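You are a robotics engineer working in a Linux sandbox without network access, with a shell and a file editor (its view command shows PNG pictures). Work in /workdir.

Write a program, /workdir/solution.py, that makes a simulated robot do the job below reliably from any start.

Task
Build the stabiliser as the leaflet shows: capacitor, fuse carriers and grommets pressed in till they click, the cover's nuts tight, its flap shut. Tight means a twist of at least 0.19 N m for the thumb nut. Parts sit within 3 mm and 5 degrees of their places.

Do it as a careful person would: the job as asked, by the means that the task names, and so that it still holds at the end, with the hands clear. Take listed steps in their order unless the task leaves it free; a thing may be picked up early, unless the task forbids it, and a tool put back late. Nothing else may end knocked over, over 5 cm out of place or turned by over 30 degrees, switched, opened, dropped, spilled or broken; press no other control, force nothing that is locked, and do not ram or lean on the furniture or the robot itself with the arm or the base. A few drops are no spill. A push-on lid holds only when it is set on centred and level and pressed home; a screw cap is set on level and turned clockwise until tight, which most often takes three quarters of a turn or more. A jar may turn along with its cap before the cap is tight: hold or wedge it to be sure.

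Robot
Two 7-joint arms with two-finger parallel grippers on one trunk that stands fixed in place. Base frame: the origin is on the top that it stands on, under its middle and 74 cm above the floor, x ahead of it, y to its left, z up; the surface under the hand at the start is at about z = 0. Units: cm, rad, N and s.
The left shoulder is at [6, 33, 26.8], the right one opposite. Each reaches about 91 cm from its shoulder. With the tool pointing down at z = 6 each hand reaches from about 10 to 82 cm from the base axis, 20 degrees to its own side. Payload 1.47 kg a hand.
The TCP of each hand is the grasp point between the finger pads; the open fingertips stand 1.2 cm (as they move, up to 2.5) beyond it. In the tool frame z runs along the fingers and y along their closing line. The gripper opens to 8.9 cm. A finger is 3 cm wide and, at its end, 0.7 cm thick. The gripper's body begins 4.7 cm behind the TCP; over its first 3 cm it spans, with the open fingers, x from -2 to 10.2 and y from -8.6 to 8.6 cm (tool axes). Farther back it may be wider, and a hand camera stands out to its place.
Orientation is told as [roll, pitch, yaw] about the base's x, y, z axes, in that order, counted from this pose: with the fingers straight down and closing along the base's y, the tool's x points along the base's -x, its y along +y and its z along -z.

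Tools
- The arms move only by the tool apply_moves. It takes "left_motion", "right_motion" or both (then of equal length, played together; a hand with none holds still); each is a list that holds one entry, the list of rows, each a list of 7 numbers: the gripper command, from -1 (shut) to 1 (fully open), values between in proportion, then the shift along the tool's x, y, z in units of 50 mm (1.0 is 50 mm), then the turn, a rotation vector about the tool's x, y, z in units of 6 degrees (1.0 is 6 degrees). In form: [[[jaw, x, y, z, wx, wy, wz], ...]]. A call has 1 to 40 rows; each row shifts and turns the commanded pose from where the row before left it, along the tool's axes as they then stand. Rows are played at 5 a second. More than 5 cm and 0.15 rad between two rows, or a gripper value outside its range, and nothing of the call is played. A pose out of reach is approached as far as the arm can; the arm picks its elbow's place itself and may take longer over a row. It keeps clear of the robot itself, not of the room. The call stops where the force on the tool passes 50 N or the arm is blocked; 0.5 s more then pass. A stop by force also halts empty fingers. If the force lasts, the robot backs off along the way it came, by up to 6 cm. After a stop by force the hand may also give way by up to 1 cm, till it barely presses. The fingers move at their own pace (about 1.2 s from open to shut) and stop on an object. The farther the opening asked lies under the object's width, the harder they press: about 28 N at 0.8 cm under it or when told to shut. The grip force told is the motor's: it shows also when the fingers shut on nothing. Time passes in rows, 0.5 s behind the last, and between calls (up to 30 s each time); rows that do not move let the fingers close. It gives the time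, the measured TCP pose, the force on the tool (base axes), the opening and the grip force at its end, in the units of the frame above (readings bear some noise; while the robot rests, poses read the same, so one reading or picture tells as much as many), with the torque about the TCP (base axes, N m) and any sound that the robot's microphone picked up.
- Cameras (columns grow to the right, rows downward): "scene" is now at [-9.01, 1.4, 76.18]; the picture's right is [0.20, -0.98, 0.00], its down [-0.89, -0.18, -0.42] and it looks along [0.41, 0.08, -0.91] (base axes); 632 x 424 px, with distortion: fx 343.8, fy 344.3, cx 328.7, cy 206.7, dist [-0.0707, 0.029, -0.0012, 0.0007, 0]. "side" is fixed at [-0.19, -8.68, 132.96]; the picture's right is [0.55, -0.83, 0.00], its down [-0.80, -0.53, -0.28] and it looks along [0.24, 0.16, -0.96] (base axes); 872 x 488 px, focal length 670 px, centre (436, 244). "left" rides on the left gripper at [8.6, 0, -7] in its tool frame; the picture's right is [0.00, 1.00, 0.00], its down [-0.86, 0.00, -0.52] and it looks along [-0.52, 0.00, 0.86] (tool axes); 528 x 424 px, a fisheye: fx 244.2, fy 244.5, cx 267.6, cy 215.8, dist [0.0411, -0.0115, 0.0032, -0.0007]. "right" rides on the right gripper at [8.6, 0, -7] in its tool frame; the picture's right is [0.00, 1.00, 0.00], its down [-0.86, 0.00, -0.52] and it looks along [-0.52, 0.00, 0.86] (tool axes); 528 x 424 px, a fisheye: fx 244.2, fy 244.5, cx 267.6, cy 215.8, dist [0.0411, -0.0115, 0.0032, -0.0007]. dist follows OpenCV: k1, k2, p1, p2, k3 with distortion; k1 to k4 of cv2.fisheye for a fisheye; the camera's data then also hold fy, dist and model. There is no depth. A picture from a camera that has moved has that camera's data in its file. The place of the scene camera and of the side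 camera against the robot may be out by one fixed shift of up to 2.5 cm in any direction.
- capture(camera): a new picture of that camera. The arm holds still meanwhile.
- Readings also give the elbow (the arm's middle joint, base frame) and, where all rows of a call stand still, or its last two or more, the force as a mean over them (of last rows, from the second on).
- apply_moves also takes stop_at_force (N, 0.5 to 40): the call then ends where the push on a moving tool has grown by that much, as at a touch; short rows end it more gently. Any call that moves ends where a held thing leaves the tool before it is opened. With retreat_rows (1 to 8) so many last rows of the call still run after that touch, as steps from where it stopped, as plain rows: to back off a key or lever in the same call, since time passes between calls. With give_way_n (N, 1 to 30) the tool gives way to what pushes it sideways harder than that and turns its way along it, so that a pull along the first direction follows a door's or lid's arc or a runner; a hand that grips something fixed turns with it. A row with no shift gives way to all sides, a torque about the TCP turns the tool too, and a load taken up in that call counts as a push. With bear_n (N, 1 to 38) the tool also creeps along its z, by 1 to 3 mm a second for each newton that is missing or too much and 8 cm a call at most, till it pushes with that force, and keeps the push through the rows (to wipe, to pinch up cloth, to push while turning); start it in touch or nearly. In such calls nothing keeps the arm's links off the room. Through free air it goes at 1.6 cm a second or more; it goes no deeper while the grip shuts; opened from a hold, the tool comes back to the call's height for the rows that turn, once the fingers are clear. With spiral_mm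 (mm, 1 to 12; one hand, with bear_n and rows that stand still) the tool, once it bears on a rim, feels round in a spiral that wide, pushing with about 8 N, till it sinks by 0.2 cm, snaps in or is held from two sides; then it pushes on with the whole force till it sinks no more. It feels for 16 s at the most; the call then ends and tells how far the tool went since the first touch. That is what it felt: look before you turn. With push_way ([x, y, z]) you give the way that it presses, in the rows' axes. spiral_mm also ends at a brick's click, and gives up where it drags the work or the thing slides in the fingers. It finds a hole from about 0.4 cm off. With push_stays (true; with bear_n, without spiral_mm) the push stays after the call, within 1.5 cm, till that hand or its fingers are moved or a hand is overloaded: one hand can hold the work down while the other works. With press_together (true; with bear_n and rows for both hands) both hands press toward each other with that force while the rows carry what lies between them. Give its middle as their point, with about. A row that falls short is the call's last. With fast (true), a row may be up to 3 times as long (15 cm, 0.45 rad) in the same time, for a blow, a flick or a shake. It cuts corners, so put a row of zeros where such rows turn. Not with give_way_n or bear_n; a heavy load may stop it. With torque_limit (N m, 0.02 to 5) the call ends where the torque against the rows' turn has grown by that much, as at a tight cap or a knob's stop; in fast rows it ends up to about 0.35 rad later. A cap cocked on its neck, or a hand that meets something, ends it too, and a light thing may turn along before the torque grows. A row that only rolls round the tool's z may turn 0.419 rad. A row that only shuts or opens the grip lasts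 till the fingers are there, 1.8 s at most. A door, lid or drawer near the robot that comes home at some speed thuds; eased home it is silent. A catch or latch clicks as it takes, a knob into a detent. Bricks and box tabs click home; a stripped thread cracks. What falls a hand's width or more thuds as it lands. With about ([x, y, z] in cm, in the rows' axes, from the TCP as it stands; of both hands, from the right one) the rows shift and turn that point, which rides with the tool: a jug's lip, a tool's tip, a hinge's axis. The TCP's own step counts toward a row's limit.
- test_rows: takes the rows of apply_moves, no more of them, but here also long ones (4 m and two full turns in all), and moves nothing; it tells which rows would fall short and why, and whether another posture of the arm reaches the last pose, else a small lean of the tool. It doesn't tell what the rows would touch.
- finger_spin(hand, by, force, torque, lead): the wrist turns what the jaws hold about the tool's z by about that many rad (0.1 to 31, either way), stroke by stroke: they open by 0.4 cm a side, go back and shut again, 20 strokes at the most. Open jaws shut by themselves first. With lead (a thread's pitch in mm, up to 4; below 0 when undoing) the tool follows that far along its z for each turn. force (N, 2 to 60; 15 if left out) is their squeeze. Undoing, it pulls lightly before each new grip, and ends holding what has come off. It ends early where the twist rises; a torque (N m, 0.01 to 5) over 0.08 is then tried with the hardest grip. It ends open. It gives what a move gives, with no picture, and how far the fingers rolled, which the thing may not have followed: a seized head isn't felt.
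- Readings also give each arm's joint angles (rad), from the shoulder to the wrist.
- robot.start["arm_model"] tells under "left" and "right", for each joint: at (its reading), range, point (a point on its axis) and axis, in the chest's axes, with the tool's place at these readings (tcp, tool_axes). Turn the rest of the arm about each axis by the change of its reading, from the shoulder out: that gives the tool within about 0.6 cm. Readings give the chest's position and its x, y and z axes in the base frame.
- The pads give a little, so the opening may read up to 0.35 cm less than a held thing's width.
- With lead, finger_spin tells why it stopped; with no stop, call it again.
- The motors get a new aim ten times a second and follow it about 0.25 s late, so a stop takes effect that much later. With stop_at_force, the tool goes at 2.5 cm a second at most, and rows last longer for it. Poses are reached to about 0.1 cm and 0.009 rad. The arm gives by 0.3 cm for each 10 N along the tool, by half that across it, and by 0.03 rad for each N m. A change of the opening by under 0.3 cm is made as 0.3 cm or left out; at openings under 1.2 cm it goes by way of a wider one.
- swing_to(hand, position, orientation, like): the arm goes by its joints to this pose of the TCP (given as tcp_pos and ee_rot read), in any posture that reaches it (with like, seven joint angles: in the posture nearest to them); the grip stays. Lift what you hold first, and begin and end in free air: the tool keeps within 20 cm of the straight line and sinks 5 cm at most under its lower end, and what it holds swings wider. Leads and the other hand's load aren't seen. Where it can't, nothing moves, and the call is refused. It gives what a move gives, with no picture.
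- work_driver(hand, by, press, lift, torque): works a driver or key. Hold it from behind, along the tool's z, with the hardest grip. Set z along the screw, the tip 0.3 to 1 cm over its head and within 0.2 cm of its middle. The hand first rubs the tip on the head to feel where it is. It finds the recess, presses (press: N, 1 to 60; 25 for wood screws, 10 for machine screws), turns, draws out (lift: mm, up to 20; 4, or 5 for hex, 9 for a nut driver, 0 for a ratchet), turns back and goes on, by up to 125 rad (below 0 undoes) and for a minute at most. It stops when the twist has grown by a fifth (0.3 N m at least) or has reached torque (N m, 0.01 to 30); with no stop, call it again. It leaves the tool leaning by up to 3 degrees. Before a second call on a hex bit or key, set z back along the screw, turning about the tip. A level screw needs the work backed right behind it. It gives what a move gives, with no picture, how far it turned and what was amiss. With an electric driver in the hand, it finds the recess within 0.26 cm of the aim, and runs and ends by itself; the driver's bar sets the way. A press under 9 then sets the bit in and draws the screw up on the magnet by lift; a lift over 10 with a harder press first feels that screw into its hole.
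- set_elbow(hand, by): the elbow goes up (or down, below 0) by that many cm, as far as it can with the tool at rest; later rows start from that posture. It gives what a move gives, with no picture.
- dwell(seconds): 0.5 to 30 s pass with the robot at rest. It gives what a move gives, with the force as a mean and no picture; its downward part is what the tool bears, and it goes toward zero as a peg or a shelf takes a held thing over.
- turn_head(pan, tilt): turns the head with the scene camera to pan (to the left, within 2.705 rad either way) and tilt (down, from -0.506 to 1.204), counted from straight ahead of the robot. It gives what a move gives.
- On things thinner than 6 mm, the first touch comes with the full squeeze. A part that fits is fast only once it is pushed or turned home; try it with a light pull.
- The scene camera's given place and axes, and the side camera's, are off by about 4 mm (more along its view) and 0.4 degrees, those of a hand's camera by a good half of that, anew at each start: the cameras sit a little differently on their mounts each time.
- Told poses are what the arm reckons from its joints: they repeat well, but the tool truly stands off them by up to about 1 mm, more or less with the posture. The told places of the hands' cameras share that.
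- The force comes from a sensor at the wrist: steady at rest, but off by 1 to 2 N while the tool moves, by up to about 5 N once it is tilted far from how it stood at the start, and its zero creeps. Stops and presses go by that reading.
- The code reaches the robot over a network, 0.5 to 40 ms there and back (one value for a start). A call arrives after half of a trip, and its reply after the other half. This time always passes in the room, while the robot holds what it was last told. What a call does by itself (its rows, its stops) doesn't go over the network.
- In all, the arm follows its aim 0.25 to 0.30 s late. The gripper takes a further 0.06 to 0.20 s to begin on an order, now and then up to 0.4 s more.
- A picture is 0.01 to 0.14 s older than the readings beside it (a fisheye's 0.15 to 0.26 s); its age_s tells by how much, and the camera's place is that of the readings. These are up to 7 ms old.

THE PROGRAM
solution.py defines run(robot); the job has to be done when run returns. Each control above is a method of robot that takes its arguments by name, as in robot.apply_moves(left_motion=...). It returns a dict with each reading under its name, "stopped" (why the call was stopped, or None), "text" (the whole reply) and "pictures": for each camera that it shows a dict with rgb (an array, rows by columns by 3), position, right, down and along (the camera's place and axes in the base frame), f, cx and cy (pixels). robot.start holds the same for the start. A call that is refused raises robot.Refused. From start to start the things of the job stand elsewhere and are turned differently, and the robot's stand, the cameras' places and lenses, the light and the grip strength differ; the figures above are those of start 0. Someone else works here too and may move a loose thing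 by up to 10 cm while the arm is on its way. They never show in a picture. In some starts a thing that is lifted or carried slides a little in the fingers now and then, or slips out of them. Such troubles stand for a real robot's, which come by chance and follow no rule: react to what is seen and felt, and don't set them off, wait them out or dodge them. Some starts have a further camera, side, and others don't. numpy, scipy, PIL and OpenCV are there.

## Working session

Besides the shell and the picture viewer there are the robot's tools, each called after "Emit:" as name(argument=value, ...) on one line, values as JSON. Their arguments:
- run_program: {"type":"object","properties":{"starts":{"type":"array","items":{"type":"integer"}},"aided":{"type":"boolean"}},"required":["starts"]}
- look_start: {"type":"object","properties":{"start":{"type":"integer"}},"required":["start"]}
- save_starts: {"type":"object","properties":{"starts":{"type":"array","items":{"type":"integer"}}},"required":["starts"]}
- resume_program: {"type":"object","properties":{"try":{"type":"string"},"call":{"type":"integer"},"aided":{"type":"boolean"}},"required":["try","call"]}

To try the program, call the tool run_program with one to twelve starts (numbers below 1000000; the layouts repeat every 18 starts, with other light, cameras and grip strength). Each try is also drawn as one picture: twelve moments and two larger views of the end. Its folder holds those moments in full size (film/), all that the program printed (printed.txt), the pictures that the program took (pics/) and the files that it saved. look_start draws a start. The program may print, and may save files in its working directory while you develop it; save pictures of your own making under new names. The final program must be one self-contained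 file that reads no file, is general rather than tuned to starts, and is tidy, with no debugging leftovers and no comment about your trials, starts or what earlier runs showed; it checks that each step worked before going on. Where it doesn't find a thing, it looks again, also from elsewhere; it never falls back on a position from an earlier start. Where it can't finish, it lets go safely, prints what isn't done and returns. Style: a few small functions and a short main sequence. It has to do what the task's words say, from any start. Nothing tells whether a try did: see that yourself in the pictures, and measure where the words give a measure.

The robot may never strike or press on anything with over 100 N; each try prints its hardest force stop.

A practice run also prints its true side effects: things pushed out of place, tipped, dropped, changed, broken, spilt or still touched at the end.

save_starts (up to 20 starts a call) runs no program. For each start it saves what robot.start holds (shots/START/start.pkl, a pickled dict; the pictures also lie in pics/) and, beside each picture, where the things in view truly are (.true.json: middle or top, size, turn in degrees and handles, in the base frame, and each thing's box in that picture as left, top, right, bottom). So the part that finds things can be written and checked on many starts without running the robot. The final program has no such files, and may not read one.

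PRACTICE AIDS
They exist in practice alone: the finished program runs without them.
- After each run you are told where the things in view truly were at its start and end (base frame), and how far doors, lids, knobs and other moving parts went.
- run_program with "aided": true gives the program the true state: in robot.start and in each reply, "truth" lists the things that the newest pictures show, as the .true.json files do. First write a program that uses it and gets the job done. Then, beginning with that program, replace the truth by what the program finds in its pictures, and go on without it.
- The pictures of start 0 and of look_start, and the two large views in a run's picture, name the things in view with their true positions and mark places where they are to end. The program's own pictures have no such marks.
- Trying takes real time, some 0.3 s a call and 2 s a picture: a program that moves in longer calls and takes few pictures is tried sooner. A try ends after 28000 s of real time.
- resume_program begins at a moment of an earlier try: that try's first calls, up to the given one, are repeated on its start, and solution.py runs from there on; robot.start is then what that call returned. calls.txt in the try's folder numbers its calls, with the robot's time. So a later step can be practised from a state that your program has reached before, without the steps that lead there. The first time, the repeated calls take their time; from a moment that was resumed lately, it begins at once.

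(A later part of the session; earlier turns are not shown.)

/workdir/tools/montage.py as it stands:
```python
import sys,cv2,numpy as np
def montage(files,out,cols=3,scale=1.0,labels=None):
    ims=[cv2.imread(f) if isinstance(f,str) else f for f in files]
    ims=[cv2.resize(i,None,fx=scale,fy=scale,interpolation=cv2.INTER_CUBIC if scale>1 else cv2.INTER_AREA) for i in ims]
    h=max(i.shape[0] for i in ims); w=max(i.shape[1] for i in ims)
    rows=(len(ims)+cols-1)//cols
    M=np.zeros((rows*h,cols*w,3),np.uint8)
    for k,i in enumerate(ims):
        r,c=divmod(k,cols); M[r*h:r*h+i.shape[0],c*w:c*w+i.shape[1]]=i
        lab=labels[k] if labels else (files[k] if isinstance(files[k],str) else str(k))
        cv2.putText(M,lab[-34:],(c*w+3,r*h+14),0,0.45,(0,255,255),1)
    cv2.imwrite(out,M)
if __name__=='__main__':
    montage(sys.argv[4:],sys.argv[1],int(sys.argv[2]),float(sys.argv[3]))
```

```bash
cd /workdir && cat dev/debug.py dev/fake.py tools/lg tools/build.py tools/py tools/sub.py solution.py
```

```text
"""dev only: logs the robot's calls, keeps the truth, saves views"""
import sys,pickle,time,numpy as np
np.set_printoptions(precision=2,suppress=True,linewidth=200)
class Spy:
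    def __init__(s,robot): s.r=robot; s.start=robot.start; s.Refused=robot.Refused; s.n=0; s.truth={}; s.last=[]; s.note(robot.start); s.t0=time.time(); s.out=sys.stdout; sys.stdout=open('log.txt','w',buffering=1)
    def note(s,r):
        if r.get('truth'):
            s.last=r['truth']
            for t in r['truth']: s.truth[(t['name'],round(t['centre'][0]/2),round(t['centre'][1]/2))]=t
    def __getattr__(s,name):
        f=getattr(s.r,name)
        def call(**k):
            s.n+=1
            try: r=f(**k)
            except s.Refused as e:
                print(f'#{s.n} {name} REFUSED',str(e)[:300],{a:np.round(b,2) for a,b in k.items() if a in('position','like')}); raise
            s.note(r)
            if name in('capture','test_rows'): print(f'#{s.n} {name}',k.get('camera',''),f'({time.time()-s.t0:.0f}s)'); return r
            h=k.get('hand') or ('left' if 'left_motion' in k else 'right')
            extra=[l[:150] for l in r['text'].split('\n') if l and not l.startswith(('left_','right_','chest','head ','time_s','left joints allow','right joints allow','stopped in','hardest','stops so','truth'))]
            opt={a:b for a,b in k.items() if a not in('hand','left_motion','right_motion','position','orientation','like')}
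            if name=='finger_spin' or 'torque_limit' in k: extra=[r[h+'_wrist_torque'],r[h+'_gripper_force'],[l for l in r['text'].split('\n') if not l.startswith(('left_','right_','chest','head ','time_s','truth'))]]
            if 'stop_at_force' in k: extra+=[l for l in r['text'].split('\n') if l.startswith('hardest')]
            dq=f"dq={abs(np.array(k['like'])-r[h+'_joint angles']).max():.2f} q={np.array(r[h+'_joint angles'])}" if 'like' in k else ''
            print(f"#{s.n} {name[:5]} {h[0]} t={r.get('time_s')} p={r[h+'_tcp_pos']} F={r[h+'_force']} w={r[h+'_gripper_width']}",dq,opt or '',('STOP '+r['stopped'][:70]) if r['stopped'] else '',extra or '')
            return r
        return call

def run(robot,main=None):
    import shutil,importlib.util,traceback
    shutil.copy('/workdir/prog.py','prog_used.py')
    import prog as P
    robot=Spy(robot); log=[]
    def yaw(p): return np.degrees(np.arctan2(p[1,0],p[0,0]))
    def near(name,c):
        ts=[t for t in robot.last if name.split()[-1] in t['name']]
        if not ts: return ''
        t=min(ts,key=lambda t:np.linalg.norm(np.array(t['centre'])-c)); return f"truth {t['centre']} yaw {t.get('yaw')} tilt {t.get('tilt')}"
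    def wrap(name,show,owner=P):
        f=getattr(owner,name)
        def g(*a,**k):
            t=time.process_time(); r=f(*a,**k); s=show(r,*a,**k)
            if s: print(f'  {name} [{time.process_time()-t:.1f}s]',s)
            return r
        setattr(owner,name,g)
    def pic(v,arm):
        log.append(dict(n=robot.n,side=arm.side,tool=v.tool,opening=arm.width,pose=v.pose,truth=robot.last,held=arm.held and (arm.held.kind.name,arm.held.pose),unit=arm.room.unit and arm.room.unit.pose,joined=len(arm.room.unit.kind.solid.pieces) if arm.room.unit else 0,caller=sys._getframe(2).f_code.co_name))
        pickle.dump(dict(log=log,truth=list(robot.truth.values()),height=arm.room.height),open('log.pkl','wb'))
    wrap('picture',pic,P.Arm)
    def ref(r,kind,pose,views,freedom,frame=None,**k):
        c=P.Thing(kind,r[0]).centre; d=P.step_of(P.inv(frame)@r[0]@P.inv(pose)@frame) if frame is not None else np.r_[c-P.Thing(kind,pose).centre,P.step_of(r[0]@P.inv(pose))[3:]]
        return f"{kind.name} c={c} yaw={yaw(r[0]):.1f} up={r[0][2,:3]} share={r[1]:.2f} moved={d[:3]} {np.degrees(d[3:]).round(1)} {near(kind.name,c)}"+(f" mount={P.step_of(r[2])*[1,1,1,57,57,57]}" if 'mount' in k else '')
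    wrap('refine',ref)
    wrap('match',lambda r,kind,views,spot,h=None:f"{kind.name} n={len(views)} c={P.Thing(kind,r[0][2]).centre} up={r[0][2][2,:3]} q={r[0][1]:.2f} s={[round(x[0]) for x in r]}"+(' raised' if h else ''))
    wrap('choose',lambda r,*a:'; '.join(f"{c:.1f} {arm.side} w{h[0]} lean{np.degrees(np.arccos(-h[1][2,2])):.0f} cam{h[1][2,0]:.1f} {'' if t is None else P.origin(t)}" for c,arm,h,t in r) or 'NONE')
    wrap('find_walls',lambda r,room,*a:f'{room.right:.1f} {room.back:.1f}',P.Room)
    init=P.Trouble.__init__
    def tinit(s,*a): print('  TROUBLE',type(s).__name__,*a,'<',[sys._getframe(i).f_code.co_name for i in (1,2,3)]); Exception.__init__(s,*a)
    P.Trouble.__init__=tinit
    tr=P.Arm.travel; dumps=[]
    def travel(arm,goal,joints):
        try: return tr(arm,goal,joints)
        except P.NoWay:
            if len(dumps)<12:
                import copy
                a,b,room=copy.copy(arm),copy.copy(arm.other),copy.copy(arm.room); room.views=[]; room.tree=None
                for x,y in((a,b),(b,a)): x.robot=x.reply=None; x.room=room; x.other=y
                dumps.append(robot.n); pickle.dump((a,goal,joints),open(f'noway{len(dumps)}_{robot.n}.pkl','wb'))
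            raise
    P.Arm.travel=travel
    at=P.attempt
    def attempt(arms,step,args,stale):
        print('== STEP',step.__name__,getattr(args[0],'name','') if args else '',f'call {robot.n} cpu {time.process_time():.0f}'); return at(arms,step,args,stale)
    P.attempt=attempt
    off=P.offer
    def offer(*a,**k):
        for s in off(*a,**k): print(f'  OFFER short {s:.2f}'); yield s
    P.offer=offer
    try: (main or P.run)(robot)
    except Exception: traceback.print_exc(file=sys.stdout)
    print(f'== END call {robot.n} cpu {time.process_time():.0f}')

def resumed(robot,tryname,done):
    """arms as they were in an earlier try, with `done` parts in the case"""
    import prog as P,re
    n=int(tryname.split('start')[1])%18
    st=pickle.load(open(f'/workdir/shots/{n}/start.pkl','rb')); now=robot.start; robot.start=st
    room=P.Room(); arms=[P.Arm(robot,s,room) for s in('left','right')]; arms[0].other,arms[1].other=arms[::-1]
    L=pickle.load(open(f'/workdir/runs/{tryname}/log.pkl','rb'))
    room.right,room.back=[float(x) for x in re.findall(r'find_walls \S+ (\S+) (\S+)',open(f'/workdir/runs/{tryname}/log.txt').read())[-1]]
    for a in arms:
        places=P.shift(a.points[0,0]+np.array([[20],[28]]),a.points[0,1]*np.array([1,1.25]),50)
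        j,c=a.postures(P.chain(places,P.around(8),P.DOWN)); a.home=j[c.argmin()]
    r=robot.dwell(seconds=.5)
    for a in arms:
        a.take(r); a.opening=a.width; e=[e for e in L['log'] if e['side']==a.side][-1]; a.mount=P.inv(e['tool']@a.eye)@e['pose']; a.calibrated=True
    kind=P.case
    seats=[(a[0] if len(a)==2 else P.cover if nm=='cover' else P.nut,a[-1]) for nm,_,*a in P.STEPS if a]
    for k,s in seats[:done]: kind=kind.joined(k,s)
    room.unit=P.Thing(kind,L['log'][-1]['unit']); room.free[:]=P.LEVELS>=L['height'][...,None]; room.index()
    return arms
import sys,pickle; sys.path[:0]=['/workdir','/workdir/dev','/workdir/tools']
from prog import *
from montage import montage
np.set_printoptions(precision=2,suppress=True,linewidth=170)
class Fake:
    class Refused(Exception): pass
    def __init__(s,n): s.start=pickle.load(open(f'/workdir/shots/{n}/start.pkl','rb'))
def setup(n):
    r=Fake(n); room=Room(); L,R=Arm(r,'left',room),Arm(r,'right',room); L.other,R.other=R,L
    return r,room,L,R
def teleport(*arms):
    def travel(s,goal,joints):
        route=s.route(joints); print('  travel',s.side,origin(goal),joints,'vias',len(route)-1); s.joints=joints; s.pose=goal; s.parked=False
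    Arm.travel=travel
import glob,json
def dataset(d):
    L=pickle.load(open(d+'/log.pkl','rb')); views=[]
    files=[f for f in sorted(glob.glob(d+'/pics/*.png'),key=lambda f:int(f.split('/')[-1].split('_')[0])) if f.endswith(('left.png','right.png')) and '/000_' not in f]
    for e,f in zip(L['log'],files[max(len(files)-len(L['log']),0):]):
        p=json.load(open(f[:-4]+'.json')); p['rgb']=cv2.imread(f)[:,:,::-1].copy()
        v=View(p,e['tool'],e['opening']); v.__dict__.update(e); views.append(v)
    return views,L
def gam(im,g=.65): return (255*(np.clip(im,0,255)/255.)**g).astype(np.uint8)[:,:,::-1].copy()
def hmap(h,s=3,top=12):
    im=cv2.applyColorMap((np.clip(h/top,0,1)*255).astype(np.uint8),cv2.COLORMAP_TURBO)[::-1,::-1]; return cv2.resize(im,None,fx=s,fy=s,interpolation=0)
KIND={'stabiliser case':'case','painted cover':'cover','capacitor':'capacitor','fuse carrier':'carrier','cable grommet':'grommet','thumb nut':'nut'}
KIND={k:globals()[v] for k,v in KIND.items()}
def datasets(pat="01[23]*"):
    for d in sorted(glob.glob("/workdir/runs/"+pat)):
        try: views,L=dataset(d)
        except FileNotFoundError: continue
        yield d.split('/')[-1],views,L
def overlay(kind,pose,v,r=None,s=300,reach=2):
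    c=place(pose,[kind.solid.centre])[0]; p=v.project(c); R=int((r or kind.size*1.25)*244/norm(origin(v.pose)-c))
    p=np.round(p); im=cv2.resize(gam(cv2.getRectSubPix(v.rgb,(2*R+1,2*R+1),tuple(map(float,p)))),(s,s),interpolation=cv2.INTER_CUBIC); k=s/(2*R+1)
    pts,ac,tg=trace(kind,pose,v,reach); px=v.project(place(pose,pts))
    for a,b in zip(px,tg):
        cv2.circle(im,tuple(np.round(((a-p+R+.5)*k-.5)*16).astype(int)),16,(0,0,255) if norm(a-b)>1 else (255,0,255),-1,cv2.LINE_AA,4)
    return im
def sheet(ims,n,f='v/m.png'):
    ims=list(ims)+[ims[0]*0]*(-len(ims)%n); cv2.imwrite('/workdir/'+f,np.vstack([np.hstack(ims[i:i+n]) for i in range(0,len(ims),n)]))
def label(im,t): cv2.putText(im,t,(3,14),0,.45,(0,255,255),1,cv2.LINE_AA); return im
FLAT_=np.array([1,1,.01,.001,.001,.3]); MOUNT_=np.array([.2,.2,.3,.004,.004,.004])
def calibrated():
    f='/tmp/mounts.pkl'
    import os
    M=pickle.load(open(f,'rb')) if os.path.exists(f) else {}
    for d,views,L in datasets():
        sv=[v for v in views if v.tag=='survey']
        for side in('left','right'):
            if (d,side) not in M:
                sp=spots(case,sv,1)[0]
                vs=[v for v in views if v.tag=='stabiliser case' and v.side==side]
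                pose=match(case,vs,sp)[0][2]; vs+=best_views(case,[v for v in sv if v.side==side],sp,2)
                pose=shift(*origin(pose)[:2])@turn('z',np.degrees(np.arctan2(pose[1,0],pose[0,0])))
                M[d,side]=refine(case,pose,vs,FLAT_,mount=MOUNT_,reaches=(8,6,3,2,2))[2]; pickle.dump(M,open(f,'wb'))
        for v in views: v.pose=v.told@M[d,v.side]
        yield d,views,L
def closeviews(views,L,name):
    ts=[t for t in L['truth'] if t['name']==name]
    for t in ts:
        vs=[v for v in views if v.tag==name and min(ts,key=lambda u:norm(v.project(np.array(u['centre']))-v.centre-[0,-30])) is t]
        if vs: yield t,vs
def world(d,views):
    r,room,A,B=setup(int(d.split('start')[1])%18); arms=[A,B]
    sv=[v for v in views if v.tag=='survey']; room.find_walls(sv,.5)
    for arm in arms:
        places = shift(arm.points[0, 0] + np.array([[20], [28]]), arm.points[0, 1] * np.array([1, 1.25]), 50)
        joints, cost = arm.postures(chain(places, around(8), DOWN)); arm.home=arm.joints=joints[cost.argmin()]
    room.redraw(sv); room.carve(*views)
    sp=spots(case,sv,1)[0]; room.unit=Thing(case,refine(case,match(case,best_views(case,sv,sp),sp)[0][2],best_views(case,sv,sp),FLAT)[0]); room.clear(CASE,room.unit.pose,1.3)
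    for s in room.fixtures: room.clear(s,np.eye(4),1)
    return room,arms,sv
def gname(h): return f"w{h[0]}l{np.degrees(np.arccos(-h[1][2,2])):.0f}{'u' if h[1][2,0]>.01 else 'd' if h[1][2,0]<-.01 else ''}"
def worst(room,tool,opening):
    b=gripper(opening).balls(); c=place(tool,b[:,:3]); g=np.array([room.gap(c[i:i+1],b[i:i+1,3]) for i in range(len(b))]); k=g.argmin()
    return f"{g[k]:.2f} ball {b[k]} at {c[k]} (case {place(inv(room.unit.pose),c[k:k+1])[0]})"
def explain(arms,kind,P,play=1.4,lim=-1.5):
    room=arms[0].room
    for w,g in kind.holds:
        Ts=chain(P,kind.turns,g); Ts=Ts[(Ts[:,2,2]<-.45)&(abs(Ts[:,2,1])<.3)]
        if not len(Ts): continue
        b=gripper(w+play).balls(); gp=np.min([room.gap(place(shift(z=z)@Ts,b[:,:3]),b[:,3]) for z in (0,1.5,4)],0); T=Ts[gp.argmax()]
        if gp.max()>lim: print('  ',gname((w,g)),f'{gp.max():.2f}',worst(room,T,w+play).split('(')[0],[a.postures(shift(z=RISE)@T[None],T[None])[1] for a in arms])
def why(arm,T):
    st=T[None]; self=arm
    rate=Arm.rate; got=[]
    def r(s,j,re): got.append((j,re)); return rate(s,j,re)
    Arm.rate=r; arm.postures(st); Arm.rate=rate
    J,R=got[0]; seen=[]
    for j,re in zip(J,R):
        if not re or any(abs(j-k).max()<.3 for k in seen): continue
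        seen.append(j); joints=j[None]
        balls = gripper(4.0).balls(1.5)
        body, tips = self.body(joints), place(self.frames(joints)[:, 7] @ self.tool, balls[:, :3])
        centres, radii = np.concatenate([body, tips], 1), np.r_[self.radii, balls[:, 3]]
        outer, inner = np.r_[self.link >= 6, np.ones(len(balls), bool)], self.link <= 2
        other, palm = self.other, gripper(OPEN).balls(3)
        theirs = np.vstack([other.body(other.home), place(other.frames(other.home)[7] @ other.tool, palm[:, :3])])
        gaps = [self.room.gap(body[:, ~inner], self.radii[~inner]), (self.room.wall_distance(body) - self.radii).min(1),
                between(centres, radii, theirs[None], np.r_[other.radii, palm[:, 3]] + 1),
                between(centres[:, outer], radii[outer], body[:, inner], self.radii[inner])]
        print('   ',arm.side,j,f'slack {arm.slack(j):.2f} room/wall/other/self',np.ravel(gaps))
def runviews(d):
    views,L=dataset('/workdir/runs/'+d)
    return views,L
NAMED={k.name:k for k in (case,cover,capacitor,carrier,grommet,nut)}
def crop(v,c,r,s=250):
    p=v.project(np.array(c,float)); R=int(r*244/norm(origin(v.pose)-c)); return cv2.resize(gam(cv2.getRectSubPix(v.rgb,(2*R+1,2*R+1),tuple(map(float,np.round(p))))),(s,s),interpolation=cv2.INTER_CUBIC)
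def full(n):
    kind=case
    seats=[(a[0] if len(a)==2 else cover if nm=='cover' else nut,a[-1]) for nm,_,*a in STEPS if a]
    for k,s in seats[:n]: kind=kind.joined(k,s)
    return kind
def unitkind(v):
    return next(k for k in FULL if len(k.solid.pieces)>=v.joined)
FULL=[full(n) for n in range(9)]
def truepose(v,name='stabiliser case'):
    t=[t for t in v.truth if t['name']==name][0]; return shift(*t['centre'][:2])@turn('z',t['yaw'])
def rel(a,b):
    d=step_of(inv(a)@b); return np.r_[d[:3],np.degrees(d[3:])]
def parts(self,joints,hand=None):
    balls = self.hand() if hand is None else hand
    body, tips = self.body(joints), place(self.frames(joints)[:, 7] @ self.tool, balls[:, :3])
    centres, radii = np.concatenate([body, tips], 1), np.r_[self.radii, balls[:, 3]]
    outer, inner = np.r_[self.link >= 6, np.ones(len(balls), bool)], self.link <= 2
    other, palm = self.other, gripper(OPEN).balls(3); posture=other.joints
    theirs = np.vstack([other.body(posture), place(other.frames(posture)[7] @ other.tool, palm[:, :3])])
    return dict(room=self.room.gap(body[:, ~inner], self.radii[~inner]),wall=(self.room.wall_distance(body) - self.radii).min(1),other=between(centres, radii, theirs[None], np.r_[other.radii, palm[:, 3]] + 1),
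                self=between(centres[:, outer], radii[outer], body[:, inner], self.radii[inner]),hand=self.room.gap(tips, balls[:, 3]))
def noway(pat):
    a,goal,j=pickle.load(open(glob.glob('/workdir/runs/'+pat)[0],'rb')); a.room.index(); return a,goal,j
#!/bin/bash
# short log of runs: tools/lg 020
for d in /workdir/runs/$1*; do echo "#### ${d##*/}"; grep -E "^==|TROUBLE|OFFER|leant|REFUSED|Error|^Stopped" $d/log.txt | sed -E 's/  TROUBLE (Trouble )?/!/; s/  OFFER short/o/; s/== STEP /\n/; s/ cpu.*//; s/^#[0-9]+ swing_to REFUSED (.{25}).*/REF \1/; s/NoWay the arm finds no free way.*/nw/; s/ < \[.(\w+).*/<\1/; s/^#([0-9]+) .*leant(.{60}).*/LEANT \1 \2/' | uniq -c | sed -E 's/^ *1 //; s/^ *([0-9]+) (.*)/\2 x\1/' | tr '\n' ';' | sed -E 's/;;+/\n/g; s/^;//' | cut -c1-${2:-600}; echo; done
import glob
open('/workdir/prog.py','w').write('\n\n'.join(open(f).read() for f in sorted(glob.glob('/workdir/src/*.py'))))
#!/bin/bash
cd /workdir && python tools/build.py && OMP_NUM_THREADS=1 OPENBLAS_NUM_THREADS=1 PYTHONPATH=$PYTHONPATH:dev exec python "$@"
def sub(f,a,b):
    f=f if '/' in f else __import__('glob').glob(f'/workdir/src/{f}_*.py')[0]
    s=open(f).read(); assert s.count(a)==1,(f,a,s.count(a)); open(f,'w').write(s.replace(a,b))
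import sys; sys.path[:0]=['/workdir','/workdir/dev']
import debug
def run(robot): debug.run(robot)
```

View /workdir/start0/pics/000_scene.png

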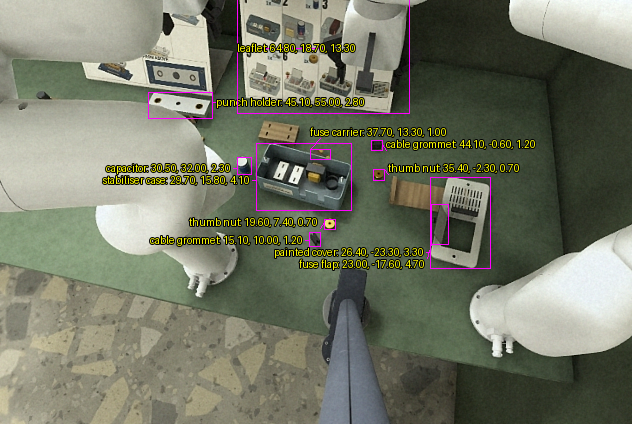

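```bash
cd /workdir && tools/lg 020 900; nproc; free -g; grep -E "stop_at_force|OFFER|snap" runs/020_start0/log.txt | cut -c1-260 | head -40
```

```text
#### 020_start0
place_case  call 4
press_in capacitor call 88;o -0.94
press_in fuse carrier call 105;o 1.10;o 0.79;o -0.12;o -0.11;o -0.02;o -0.18;o -0.20;o -0.31;!the fuse carrier does not go in<offer;!NoWay no arm can get there<first_of x5;Stopped at the fuse carrier 1: no arm can get there. Not done: fuse carrier 1, fuse carrier 2, grommet 1, grommet 2, cover, thumb nut 1, thumb nut 2, flap.;!NoWay no arm can get there<first_of;== END call 190;

#### 020_start1
place_case  call 4;!nw x4;!NoWay no arm can get there<first_of;!nw x4;!NoWay no arm can get there<first_of;!nw x4;!NoWay no arm can get there<first_of;!nw x4;!NoWay no arm can get there<first_of;!nw x4;!NoWay no arm can get there<first_of
press_in capacitor call 32;o -0.05
press_in fuse carrier call 49;o 1.09 x2;o 1.13;o 1.11;o 1.10;o 1.08;o 0.02
press_in fuse carrier call 126;o -0.02
press_in grommet call 143;!NoWay no arm can get there<first_of;!nw x13;!NoWay no arm can get there<first_of;!nw x6;REF it found no way there; no x8;!nw;!NoWay no arm can get there<first_of;o -0.08
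press_in grommet call 269;o 0.34
put_on_cover  call 289;o 0.00
tighten_nut  call 308;o 1.02;o 0.85;o 0.95;o 0.91;o 0.94;o 0.95;o 0.96 x2;!the thumb nut does not go in<offer;o 0.94 x2;o 0.96;o 0.77;o 0.92;o 0.85;o 0.87;o 0.72;!the thumb nut does not go in<offer;!the part slipped out of the fingers<take;o 0.96;o 0.94;o 0.93;o 0.85;o 0.86;o 0.85;o 0.93;o 0.72;!the thumb nut does not go in<offer;o 0.87;o 0.92;o 0.93;o 0.86;o 0.95;o 0.91;o 0.94;o 0.79;!the thumb nut does not go in<offer;REF it found no way there; no;o 0.88;o 0.87;o 0.92;o 0.87;o 0.96;o 0.44
tighten_nut  call 807;!no thumb nut is to be seen<find;!the part slipped out of the fingers<take;o 0.94;o 0.36;!the nut does not come tight<tighten_nut;!nw x12;!NoWay no arm can get there<first_of;!nw x2;!no thumb nut is to be seen<find x2;Stopped at the thumb nut 2: no thumb nut is to be seen. Not done: thumb nut 2, flap.;== END call 1026;

#### 020_start2
place_case  call 4;!nw
press_in capacitor call 43;o -0.17
press_in fuse carrier call 60;REF it found no way there; no;o -0.01
press_in fuse carrier call 80;o 0.55;o 0.64;o -0.46
press_in grommet call 117;o 0.06
press_in grommet call 135;!the fingers missed the grommet<pick;!nw x3;!NoWay no arm can get there<first_of;!nw x8;!NoWay no arm can get there<first_of;!nw x8;!NoWay no arm can get there<first_of;!nw x8;!NoWay no arm can get there<first_of;!nw x8;!NoWay no arm can get there<first_of;!nw x8;!NoWay no arm can get there<first_of;!nw x3;!NoWay no arm can get there<first_of;!nw x3;!NoWay no arm can get there<first_of;!nw x8;!NoWay no arm can get there<first_of;!nw x8;!NoWay no arm can get there<first_of;!nw x8;!NoWay no arm can get there<first_of;!nw x8;!NoWay no arm can get there<first_of;!nw x8;!NoWay no arm can get there<first_of;!nw x3;!NoWay no arm can get there<first_of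;!nw x3;!NoWay no arm can get there<first_of;Stopped at the grommet 2: no arm can get there. Not done: grommet 2, cover, thumb nut 1, thumb nut 2, flap.;!nw;== END call 260;

#### 020_start3
place_case  call 4
press_in capacitor call 47;o -0.93
press_in fuse carrier call 65;o 0.11
press_in fuse carrier call 104;!nw x8;!NoWay no arm can get there<first_of;!nw x8;!NoWay no arm can get there<first_of;!nw x8;!NoWay no arm can get there<first_of;!nw x8;!NoWay no arm can get there<first_of;!nw x8;!NoWay no arm can get there<first_of;!nw x8;!NoWay no arm can get there<first_of;Stopped at the fuse carrier 2: no arm can get there. Not done: fuse carrier 2, grommet 1, grommet 2, cover, thumb nut 1, thumb nut 2, flap.;== END call 259;

#### 020_start7
place_case  call 4
press_in capacitor call 48;o -0.89
press_in fuse carrier call 65;o 1.04;o 0.92;o 0.84;o 0.83 x2;o 0.99;o 0.93 x2;!the fuse carrier does not go in<offer;!nw;o 1.10;o 1.04;o 0.88;o 0.52;o 0.48;o -0.40;o -0.56;o -0.59;!the fuse carrier does not go in<offer;!nw;REF it found no way there; no;o 1.04;o 0.99;o -0.04;o -0.09;o 0.14;o 0.16;o -0.01;o 0.16;!the fuse carrier does not go in<offer;!NoWay no arm can get there<first_of x3;Stopped at the fuse carrier 1: no arm can get there. Not done: fuse carrier 1, fuse carrier 2, grommet 1, grommet 2, cover, thumb nut 1, thumb nut 2, flap.;!NoWay no arm can get there<first_of;== END call 332;

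#### 020_start9
place_case  call 4;!nw
press_in capacitor call 43;o -0.28
press_in fuse carrier call 60;!the fingers met something<pick;!nw;o 0.07
press_in fuse carrier call 126;!nw x3;!the fuse carrier has moved<pick;!nw;!NoWay no arm can get there<first_of;!nw;!NoWay no arm can get there<first_of;!nw;!NoWay no arm can get there<first_of;!nw;!NoWay no arm can get there<first_of;!nw;!NoWay no arm can get there<first_of;Stopped at the fuse carrier 2: no arm can get there. Not done: fuse carrier 2, grommet 1, grommet 2, cover, thumb nut 1, thumb nut 2, flap.;== END call 294;

2
               total        used        free      shared  buff/cache   available
Mem:               3           0           3           0           0           3
Swap:              0           0           0
#55 apply r t=94.8 p=[24.88, 18.35, 7.2] F=[0.1, -0.2, 0.0] w=1.58  {'stop_at_force': 8}  
#57 apply r t=97.3 p=[24.65, 18.02, 7.23] F=[3.0, 4.5, -6.4] w=0.32  {'stop_at_force': 25}  
#58 apply r t=98.3 p=[24.59, 17.42, 7.38] F=[-0.2, 3.9, -5.8] w=0.32  {'stop_at_force': 25}  
#59 apply r t=99.2 p=[24.74, 16.78, 7.34] F=[-0.8, 3.8, -5.4] w=0.32  {'stop_at_force': 25}  
#60 apply r t=100.0 p=[24.9, 16.32, 7.44] F=[-1.6, 3.1, -5.8] w=0.32  {'stop_at_force': 25}  
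#61 apply r t=100.7 p=[24.88, 15.81, 7.41] F=[-0.6, 3.4, -8.2] w=0.32  {'stop_at_force': 25}  
#62 apply r t=101.5 p=[24.99, 15.32, 7.47] F=[0.0, 2.0, -9.9] w=0.32  {'stop_at_force': 25}  
#63 apply r t=102.2 p=[24.94, 14.93, 7.58] F=[0.5, 2.1, -9.9] w=0.32  {'stop_at_force': 25}  
#64 apply r t=103.2 p=[24.75, 14.37, 7.44] F=[-0.7, 2.1, -8.4] w=0.32  {'stop_at_force': 25}  
#96 apply r t=161.7 p=[30.46, 32.05, 5.31] F=[0.3, 0.0, -0.1] w=3.82  {'stop_at_force': 8}  
#102 apply r t=171.9 p=[30.01, 4.87, 10.07] F=[0.3, -0.2, -0.5] w=2.77  {'stop_at_force': 8}  
#103 apply r t=179.4 p=[30.07, 5.35, 5.09] F=[-5.6, -3.2, 21.0] w=2.77  {'stop_at_force': 26}  ['heard: snap']
  OFFER short -0.94
#115 apply l t=203.9 p=[22.3, 39.39, 2.91] F=[-0.1, -0.1, 0.4] w=5.62  {'stop_at_force': 8}  
#122 apply l t=217.0 p=[42.25, -9.34, 2.93] F=[-0.2, 0.1, 0.8] w=4.61  {'stop_at_force': 3} STOP stopped in row 12 (left hand): the force on the tool changed by as muc 
#135 apply r t=239.5 p=[42.74, -9.78, 2.74] F=[0.1, 0.1, -0.1] w=5.65  {'stop_at_force': 8}  
#144 apply r t=254.4 p=[29.66, 15.66, 10.42] F=[0.3, -0.2, -0.1] w=4.61  {'stop_at_force': 8}  
#145 apply r t=259.5 p=[29.61, 15.8, 7.49] F=[0.2, -0.1, -0.3] w=4.61  {'stop_at_force': 26} STOP stopped in row 23 (right hand): the force on the tool changed by as mu 
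  OFFER short 1.10
#150 apply r t=266.8 p=[29.6, 15.73, 10.44] F=[0.0, -0.1, -0.3] w=4.61  {'stop_at_force': 8}  
#151 apply r t=272.5 p=[29.66, 16.27, 7.23] F=[0.2, -0.2, -0.2] w=4.61  {'stop_at_force': 26} STOP stopped in row 26 (right hand): the force on the tool changed by as mu 
  OFFER short 0.79
#156 apply r t=280.0 p=[29.62, 16.03, 10.24] F=[0.0, -0.2, -0.3] w=4.61  {'stop_at_force': 8}  
#157 apply r t=286.7 p=[29.66, 16.72, 6.14] F=[-0.9, -0.6, 2.2] w=4.61  {'stop_at_force': 26} STOP stopped in row 31 (right hand): the force on the tool changed by as mu 
  OFFER short -0.12
#162 apply r t=294.8 p=[29.73, 16.24, 10.24] F=[-0.1, -0.3, 0.0] w=4.61  {'stop_at_force': 8}  
#163 apply r t=301.1 p=[29.8, 16.41, 6.14] F=[0.4, -0.6, 0.9] w=4.61  {'stop_at_force': 26} STOP stopped in row 29 (right hand): the force on the tool changed by as mu 
  OFFER short -0.11
#168 apply r t=309.2 p=[29.97, 16.56, 10.13] F=[0.0, 0.0, -0.2] w=4.61  {'stop_at_force': 8}  
#169 apply r t=315.5 p=[29.98, 16.64, 6.12] F=[0.3, -0.1, 0.8] w=4.61  {'stop_at_force': 26} STOP stopped in row 29 (right hand): the force on the tool changed by as mu 
  OFFER short -0.02
#174 apply r t=323.8 p=[29.62, 16.15, 10.21] F=[0.1, 0.0, -0.4] w=4.61  {'stop_at_force': 8}  
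#175 apply r t=330.2 p=[29.7, 16.38, 6.08] F=[0.2, 0.3, 0.0] w=4.61  {'stop_at_force': 26} STOP stopped in row 30 (right hand): the force on the tool changed by as mu 
  OFFER short -0.18
#180 apply r t=338.7 p=[29.79, 16.04, 10.18] F=[-0.1, 0.0, -0.2] w=4.61  {'stop_at_force': 8}  
#181 apply r t=345.2 p=[29.94, 16.41, 6.06] F=[-0.3, -0.4, 0.9] w=4.61  {'stop_at_force': 26} STOP stopped in row 30 (right hand): the force on the tool changed by as mu 
  OFFER short -0.20
#186 apply r t=353.9 p=[29.79, 16.04, 10.3] F=[0.1, -0.1, -0.3] w=4.61  {'stop_at_force': 8}  
#187 apply r t=360.3 p=[29.75, 16.07, 5.99] F=[-0.3, -0.3, 1.3] w=4.61  {'stop_at_force': 26} STOP stopped in row 29 (right hand): the force on the tool changed by as mu 
  OFFER short -0.31
```

```bash
cd /workdir && for d in runs/014_start4 runs/020*; do echo $d $(grep -oE "t=[0-9.]+" $d/log.txt | tail -1) $(grep -oE "\([0-9]+s\)" $d/log.txt | tail -1) $(grep "== END" $d/log.txt) pics $(grep -c capture $d/log.txt); done; grep -E "finger_spin|finge " runs/01[6-9]*/log.txt runs/020_start1/log.txt | cut -c1-700 | tail -12; ls runs/014_start4 runs/014_start4/film; du -sh runs; df -h /workdir | tail -1
```

```text
runs/014_start4 t=899.3 (1156s) == END call 391 cpu 77 pics 110
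runs/020_start0 t=365.4 (426s) == END call 190 cpu 25 pics 46
runs/020_start1 t=2293.7 (2047s) == END call 1026 cpu 234 pics 284
runs/020_start2 t=524.9 (602s) == END call 260 cpu 87 pics 88
runs/020_start3 t=494.9 (586s) == END call 259 cpu 99 pics 91
runs/020_start7 t=648.6 (678s) == END call 332 cpu 37 pics 80
runs/020_start9 t=524.4 (601s) == END call 294 cpu 79 pics 109
runs/016_start4/log.txt:#65 finge r t=763.5 p=[22.64, 5.06, 9.88] F=[-0.1, -0.5, -0.2] w=3.71  {'by': 31, 'force': 15, 'torque': 0.3, 'lead': 1}  ['fingers rolled: 20.595', 'strokes: 7']
runs/019_start4/log.txt:#48 finge l t=977.8 p=[41.81, 6.02, 9.74] F=[-0.5, 0.4, 0.0] w=3.82  {'by': 31, 'force': 15, 'torque': 0.3, 'lead': 1}  ['fingers rolled: 16.755', 'strokes: 6']
runs/020_start1/log.txt:#797 finge r t=1584.7 p=[19.64, 3.97, 10.11] F=[-0.4, 0.0, -0.4] w=3.72  {'by': 31, 'force': 15, 'torque': 0.3, 'lead': 1}  [[-0.02, -0.01, -0.01], 0.0, ['fingers rolled: 19.722', 'strokes: 7']]
runs/020_start1/log.txt:#800 finge r t=1651.9 p=[19.63, 3.94, 9.9] F=[-0.3, 0.0, -0.4] w=3.76  {'by': 31, 'force': 15, 'torque': 0.3, 'lead': 1}  [[-0.01, -0.01, -0.02], 0.0, ['fingers rolled: 15.359', 'strokes: 6']]
runs/020_start1/log.txt:#803 finge r t=1681.9 p=[19.66, 3.97, 9.83] F=[-0.3, 0.2, -0.2] w=3.67  {'by': 31, 'force': 15, 'torque': 0.3, 'lead': 1} STOP the twist at the wrist rose to the torque asked for [[-0.05, -0.01, -0.01], 0.0, ['fingers rolled: 2.234', 'strokes: 3', 'stopped: the twist at the wrist rose to the torque asked for']]
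runs/020_start1/log.txt:#911 finge r t=1957.0 p=[30.35, 19.98, 10.11] F=[-1.0, 0.1, -0.1] w=3.76  {'by': 31, 'force': 15, 'torque': 0.3, 'lead': 1}  [[-0.03, -0.09, 0.0], 0.2, ['fingers rolled: 19.199', 'strokes: 7']]
runs/020_start1/log.txt:#914 finge r t=2024.7 p=[30.38, 19.98, 9.91] F=[-0.5, 0.0, -0.1] w=3.76  {'by': 31, 'force': 15, 'torque': 0.3, 'lead': 1}  [[0.0, -0.02, -0.01], 0.0, ['fingers rolled: 15.533', 'strokes: 6']]
runs/020_start1/log.txt:#917 finge r t=2089.6 p=[30.38, 20.01, 9.93] F=[-0.6, 0.0, 0.1] w=3.72  {'by': 31, 'force': 15, 'torque': 0.3, 'lead': 1}  [[-0.01, -0.04, -0.01], 0.0, ['fingers rolled: 5.707', 'strokes: 6']]
runs/014_start4:
calls.txt
film
film.png
log.pkl
log.txt
pics
printed.txt
prog_used.py
solution.py

runs/014_start4/film:
00_0s.png
01_32s.png
02_58s.png
03_103s.png
04_135s.png
05_193s.png
06_243s.png
07_342s.png
08_431s.png
09_598s.png
10_704s.png
11_899s.png
725M	runs
/dev/vda        252G  2.6G   79G   4% /
```

```bash
cd /workdir && sed -n '/STEP press_in fuse carrier call 80/,/STEP press_in grommet call 117/p' runs/020_start2/log.txt | cut -c1-250
```

```text
== STEP press_in fuse carrier call 80 cpu 15
  match [0.3s] fuse carrier n=3 c=[22.04 23.71  0.97] up=[-1.  0.  0.] q=0.46 s=[197, 155, 74, 47]
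  match [0.3s] fuse carrier n=3 c=[41.25 21.15  1.74] up=[0. 0. 1.] q=0.59 s=[318, 237, 235, 219]
#81 swing r t=153.1 p=[39.38, 17.96, 11.58] F=[-0.4, 0.3, -0.5] w=5.61 dq=0.02 q=[ 0.97  0.43  0.01  1.89  0.01  0.56 -0.07]   
#82 capture right (212s)
  match [0.1s] fuse carrier n=1 c=[41.08 21.12  1.74] up=[0. 0. 1.] q=0.54 s=[97, 80, 78, 57]
  match [0.1s] fuse carrier n=1 c=[52.12 28.65  1.73] up=[0. 0. 1.] q=0.27 s=[50, 41, 29, 21]
  match [0.1s] fuse carrier n=1 c=[52.66 23.05  1.73] up=[0. 0. 1.] q=0.37 s=[74, 67, 49, 35]
#83 swing r t=156.1 p=[39.89, 21.12, 16.96] F=[-0.1, 0.2, -0.1] w=5.61 dq=0.01 q=[ 0.99  0.52  0.02  1.54 -0.    0.95  1.25]   
#84 swing r t=158.3 p=[41.1, 22.1, 12.23] F=[0.0, 0.0, 0.2] w=5.61 dq=0.02 q=[ 1.02  0.73 -0.02  1.3   0.02  1.11  2.56]   
#85 capture right (218s)
  match [0.2s] fuse carrier n=2 c=[41.13 21.24  1.74] up=[0. 0. 1.] q=0.61 s=[195, 133, 125, 102]
  match [0.5s] fuse carrier n=2 c=[41.13 21.19  2.24] up=[-0.02 -0.03  1.  ] q=0.64 s=[205, 188, 178, 170] raised
  refine [0.0s] fuse carrier c=[40.98 21.15  1.74] yaw=-77.7 up=[-0. -0.  1.] share=0.54 moved=[-0.16 -0.09  0.  ] [0.  0.  1.2] truth [41.0, 21.1, 2.4] yaw -78.0 tilt 5
  choose [0.6s] 1.8 left w4.6 lean35 cam0.6 ; 1.8 left w4.6 lean35 cam-0.6 ; 2.0 right w4.6 lean20 cam0.3 ; 2.1 right w4.6 lean0 cam0.0 
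#86 swing r t=160.9 p=[41.03, 22.14, 17.24] F=[0.0, -0.2, 0.0] w=5.61 dq=0.00 q=[ 1.02  0.69 -0.02  1.22  0.02  1.22  2.56]   
#87 swing r t=164.4 p=[49.71, -7.3, 40.44] F=[-0.1, -0.1, 0.0] w=5.61 dq=0.06 q=[0.47 0.17 0.06 1.32 0.   1.67 0.13]   
#88 swing r t=167.9 p=[34.0, -33.09, 55.05] F=[0.0, 0.1, 0.1] w=5.61 dq=0.01 q=[-0.01 -0.36  0.    1.42  0.01  2.09 -2.36]   
#89 swing r t=169.0 p=[34.02, -32.95, 49.96] F=[-0.2, -0.1, 0.3] w=5.61 dq=0.00 q=[-0.   -0.48  0.    1.68  0.    1.94 -2.36]   
#90 swing l t=170.2 p=[33.95, 32.96, 55.07] F=[-0.3, 0.3, 0.1] w=8.88 dq=0.01 q=[ 0.04 -0.37 -0.02  1.42 -0.01  2.09 -2.35]   
#91 swing l t=172.3 p=[40.64, 22.86, 16.01] F=[0.1, 0.1, -0.1] w=8.88 dq=0.01 q=[-0.14 -0.34  0.14  2.68  0.89  0.88 -1.98]   
#92 swing l t=173.2 p=[40.62, 22.83, 10.94] F=[-0.2, 0.1, 0.1] w=8.88 dq=0.01 q=[-0.1  -0.19  0.14  2.7   1.01  0.75 -2.14]   
#93 capture left (232s)
  refine [0.0s] fuse carrier c=[40.98 21.17  1.74] yaw=-77.6 up=[-0. -0.  1.] share=0.57 moved=[-0.    0.03  0.  ] [0.  0.  0.1] truth [41.0, 21.1, 2.4] yaw -78.0 tilt 5
#94 apply l t=174.9 p=[40.55, 22.88, 9.03] F=[-0.3, -0.1, 0.0] w=5.61    
#95 apply l t=177.6 p=[40.68, 22.84, 3.98] F=[-0.1, 0.0, 0.0] w=5.61  {'stop_at_force': 8}  
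#96 apply l t=179.4 p=[40.69, 22.86, 3.99] F=[-0.3, -0.1, 0.2] w=4.64    
#97 apply l t=181.3 p=[40.67, 22.91, 10.96] F=[-0.3, 0.0, -0.5] w=4.64    
#98 swing l t=183.1 p=[36.62, 0.52, 19.16] F=[-0.4, 0.6, -0.5] w=4.64 dq=0.02 q=[ 0.22  0.24  0.41  1.9   0.35  1.39 -2.26]   
#99 swing l t=184.6 p=[31.81, -11.34, 15.24] F=[-0.3, 0.3, -0.6] w=4.64 dq=0.00 q=[ 0.5   0.85  0.74  1.22 -0.22  1.77 -2.55]   
#100 capture left (242s)
  refine [0.0s] fuse carrier c=[ 30.29 -10.21  13.18] yaw=144.5 up=[ 0.13 -0.    0.99] share=0.38 moved=[-0.12  0.03 -0.01] [-0.   7.7 -0.1] truth [30.3, -10.3, 13.7] yaw 144.0 tilt 5
  refine [0.0s] case c=[23.58 -5.4   4.1 ] yaw=144.5 up=[-0. -0.  1.] share=0.84 moved=[ 0.16 -0.11 -0.  ] [-0.  -0.   0.2] truth [23.5, -5.3, 4.1] yaw 144.0 tilt 0
#101 apply l t=185.9 p=[29.87, -9.85, 15.37] F=[-0.3, 0.2, -0.6] w=4.64    
#102 apply l t=188.8 p=[29.8, -9.88, 10.35] F=[-0.3, 0.3, -0.4] w=4.6  {'stop_at_force': 8}  
#103 apply l t=194.2 p=[29.82, -9.9, 6.88] F=[0.0, 0.4, 0.6] w=4.6  {'stop_at_force': 26} STOP stopped in row 24 (left hand): the force on the tool changed by as muc 
  OFFER short 0.55
#104 apply l t=196.6 p=[29.72, -9.89, 15.34] F=[-0.3, 0.3, -0.4] w=4.6    
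#105 apply l t=197.7 p=[31.78, -11.35, 15.23] F=[-0.4, 0.4, -0.6] w=4.6    
#106 capture left (259s)
  refine [0.0s] fuse carrier c=[ 30.31 -10.21  13.23] yaw=144.4 up=[ 0.21 -0.    0.98] share=0.73 moved=[-0.2   0.04 -0.04] [-0.2  4.5  0.1] truth [30.3, -10.3, 13.7] yaw 144.0 tilt 5
  refine [0.0s] case c=[23.56 -5.26  4.1 ] yaw=144.5 up=[-0. -0.  1.] share=0.90 moved=[-0.03  0.14 -0.  ] [-0.  -0.   0.1] truth [23.5, -5.3, 4.1] yaw 144.0 tilt 0
#107 apply l t=199.2 p=[29.66, -9.65, 15.35] F=[-0.3, 0.2, -0.4] w=4.6    
#108 apply l t=202.1 p=[29.61, -9.62, 10.4] F=[-0.3, 0.4, -0.3] w=4.6  {'stop_at_force': 8}  
#109 apply l t=207.5 p=[29.73, -9.75, 7.01] F=[-0.5, 0.7, 1.0] w=4.6  {'stop_at_force': 26} STOP stopped in row 24 (left hand): the force on the tool changed by as muc 
  OFFER short 0.64
#110 apply l t=209.7 p=[29.56, -9.6, 15.33] F=[-0.2, 0.4, -0.3] w=4.6    
#111 apply l t=211.1 p=[31.8, -11.32, 15.2] F=[-0.5, 0.4, -0.4] w=4.6    
#112 capture left (274s)
  refine [0.0s] fuse carrier c=[ 30.37 -10.13  13.22] yaw=144.3 up=[ 0.2  -0.    0.98] share=0.68 moved=[ 0.01  0.06 -0.01] [-0.2 -0.3  0. ] truth [30.3, -10.3, 13.7] yaw 144.0 tilt 6
  refine [0.0s] case c=[23.55 -5.19  4.1 ] yaw=144.6 up=[-0. -0.  1.] share=0.93 moved=[-0.    0.07  0.  ] [-0.  -0.   0.1] truth [23.5, -5.3, 4.1] yaw 144.0 tilt 0
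#113 apply l t=212.5 p=[29.55, -9.54, 15.37] F=[-0.3, 0.3, -0.3] w=4.6    
#114 apply l t=215.5 p=[29.5, -9.59, 10.35] F=[-0.3, 0.4, -0.1] w=4.6  {'stop_at_force': 8}  
#115 apply l t=221.8 p=[29.58, -9.67, 5.89] F=[-0.8, 0.0, 1.0] w=4.6  {'stop_at_force': 26} STOP stopped in row 29 (left hand): the force on the tool changed by as muc ['heard: snap']
  OFFER short -0.46
#116 apply l t=223.3 p=[29.52, -9.72, 5.87] F=[-0.2, 0.5, 0.2] w=5.61    
#117 apply l t=225.5 p=[29.55, -9.63, 14.84] F=[-0.1, 0.6, -0.1] w=5.61    
== STEP press_in grommet call 117 cpu 19
```

```bash
cd /workdir && ls runs/008_start7 runs/006_start7; cut -c1-200 runs/008_start7/printed.txt | sed -n 1,70p
```

```text
runs/006_start7:
calls.txt
film
film.png
pics
printed.txt
solution.py

runs/008_start7:
calls.txt
film
film.png
pics
printed.txt
solution.py
{'name': 'fuse carrier', 'centre': [24.7, 29.6, 1.0], 'size': [2.0, 4.6, 3.5], 'yaw': -75.0, 'tilt': 90, 'foot_top_z': [0.0, 2.0]}
swing right [25.28 27.44 24.  ] t=4.7 p=[25.3, 27.44, 23.97] rot=[-0.002, 0.958, -1.312] F=[0.4, 0.0, -0.1] T=[0.02, 0.04, 0.04] w=8.88 gf=0.0 stopped=None [] [1.161, 0.223, 0.007, 1.993, 1.428, 0.534
go right [25.28 27.44  2.72] {} t=12.2 p=[25.24, 27.45, 2.69] rot=[0.0, 0.958, -1.309] F=[0.7, -0.3, 0.1] T=[0.03, 0.06, 0.05] w=4.61 gf=26.6 stopped=None []
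swing right [32.03  4.16 24.  ] t=18.3 p=[32.09, 4.15, 24.04] rot=[-0.002, -0.609, -1.782] F=[0.1, 0.5, -0.6] T=[-0.09, 0.02, 0.01] w=4.61 gf=27.3 stopped=None [] [1.059, 0.443, -0.002, 1.424, -0.176,
   TRUE [([31.7, 2.6, 11.0], 78.0, 0, [9.2, 12.8], None), ([27.9, 14.5, 1.0], -129.0, 90, [0.0, 2.0], None)]
go right [32.03  4.16  8.09] {} t=21.4 p=[32.08, 4.15, 8.08] rot=[0.0, -0.613, -1.79] F=[-0.2, 0.4, -0.3] T=[-0.04, -0.02, 0.02] w=4.61 gf=27.8 stopped=None []
   TRUE [([31.7, 2.6, 5.8], 77.0, 0, [4.0, 7.5], None), ([27.9, 14.5, 1.0], -129.0, 90, [0.0, 2.0], None)]
go right [32.03  4.16  5.29] {'stop_at_force': 3} t=23.6 p=[32.08, 4.12, 7.21] rot=[0.002, -0.613, -1.789] F=[0.0, -0.2, 0.5] T=[-0.08, 0.01, 0.03] w=4.61 gf=27.7 stopped=stopped in row 8 (right hand)
   TRUE [([31.7, 2.5, 4.9], 78.0, 0, [3.2, 6.7], None), ([27.9, 14.5, 1.0], -129.0, 90, [0.0, 2.0], None)]
[32.03053868  4.16393833  6.28624333]
go right [32.03  4.16  5.29] {'stop_at_force': 10} t=25.6 p=[32.07, 4.11, 6.85] rot=[-0.002, -0.615, -1.788] F=[0.3, 0.6, -1.0] T=[-0.09, -0.02, 0.06] w=4.61 gf=27.9 stopped=stopped in row 7 (right ha
   TRUE [([31.7, 2.5, 4.5], 78.0, 0, [2.8, 6.3], None), ([27.9, 14.5, 1.0], -129.0, 90, [0.0, 2.0], None)]
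go right [32.03  4.16  4.79] {'stop_at_force': 22} t=28.2 p=[32.08, 4.16, 6.37] rot=[0.002, -0.623, -1.791] F=[-0.7, -1.2, 1.3] T=[-0.05, -0.02, 0.06] w=4.61 gf=27.5 stopped=stopped in row 11 (right h
   TRUE [([31.7, 2.5, 4.1], 77.0, 1, [2.3, 5.8], None), ([27.9, 14.5, 1.0], -129.0, 90, [0.0, 2.0], None)]
   TRUE [([31.7, 2.5, 4.1], 78.0, 0, [2.3, 5.8], None), ([27.9, 14.5, 1.0], -129.0, 90, [0.0, 2.0], None)]
{'name': 'painted cover', 'centre': [47.3, -33.5, 2.1], 'size': [10.5, 22.0, 4.2], 'yaw': 92.0, 'tilt': 0, 'foot_top_z': [0.0, 4.2]}
swing right [ 46.5  -33.53  24.  ] t=34.7 p=[46.44, -33.56, 23.98] rot=[0.002, 0.002, -1.534] F=[0.3, 0.6, 0.2] T=[-0.08, 0.05, 0.0] w=5.47 gf=0.0 stopped=None [] [-0.002, -0.225, -0.012, 2.244, -0.00
go right [ 46.5  -33.53   5.09] {} t=41.7 p=[46.47, -33.52, 5.08] rot=[0.002, 0.0, -1.534] F=[-0.8, 0.4, 0.7] T=[0.12, -0.01, 0.03] w=1.08 gf=28.1 stopped=None []
go right [ 46.5  -33.53  17.09] {} t=43.2 p=[46.46, -33.52, 17.04] rot=[0.0, 0.002, -1.534] F=[0.1, 0.1, -2.8] T=[0.0, 0.04, 0.01] w=1.08 gf=27.8 stopped=None []
   TRUE [([47.2, -33.5, 14.1], 92.0, 0, [12.0, 16.2], None)]
swing right [31.04 -0.35 24.  ] t=47.0 p=[31.09, -0.4, 24.04] rot=[0.0, 0.004, -0.22] F=[0.3, 0.0, -2.3] T=[-0.02, 0.07, 0.0] w=1.08 gf=27.9 stopped=None [] [0.881, -0.199, 0.03, 2.217, 0.01, 1.126, -
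   TRUE [([31.2, 0.4, 13.1], 167.0, 0, [10.9, 15.2], None)]
[31.04381226 -0.35024051 11.09460956]
go right [31.04 -0.35 10.09] {'stop_at_force': 6} t=55.5 p=[31.07, -0.35, 11.02] rot=[0.0, 0.004, -0.22] F=[-0.4, 0.4, -2.0] T=[-0.05, -0.05, 0.01] w=1.08 gf=27.6 stopped=stopped in row 28 (right hand
   TRUE [([31.2, 0.4, 8.0], 167.0, 0, [5.9, 10.2], None)]
   TRUE [([31.3, 0.4, 8.0], 167.0, 0, [5.9, 10.1], None)]
```

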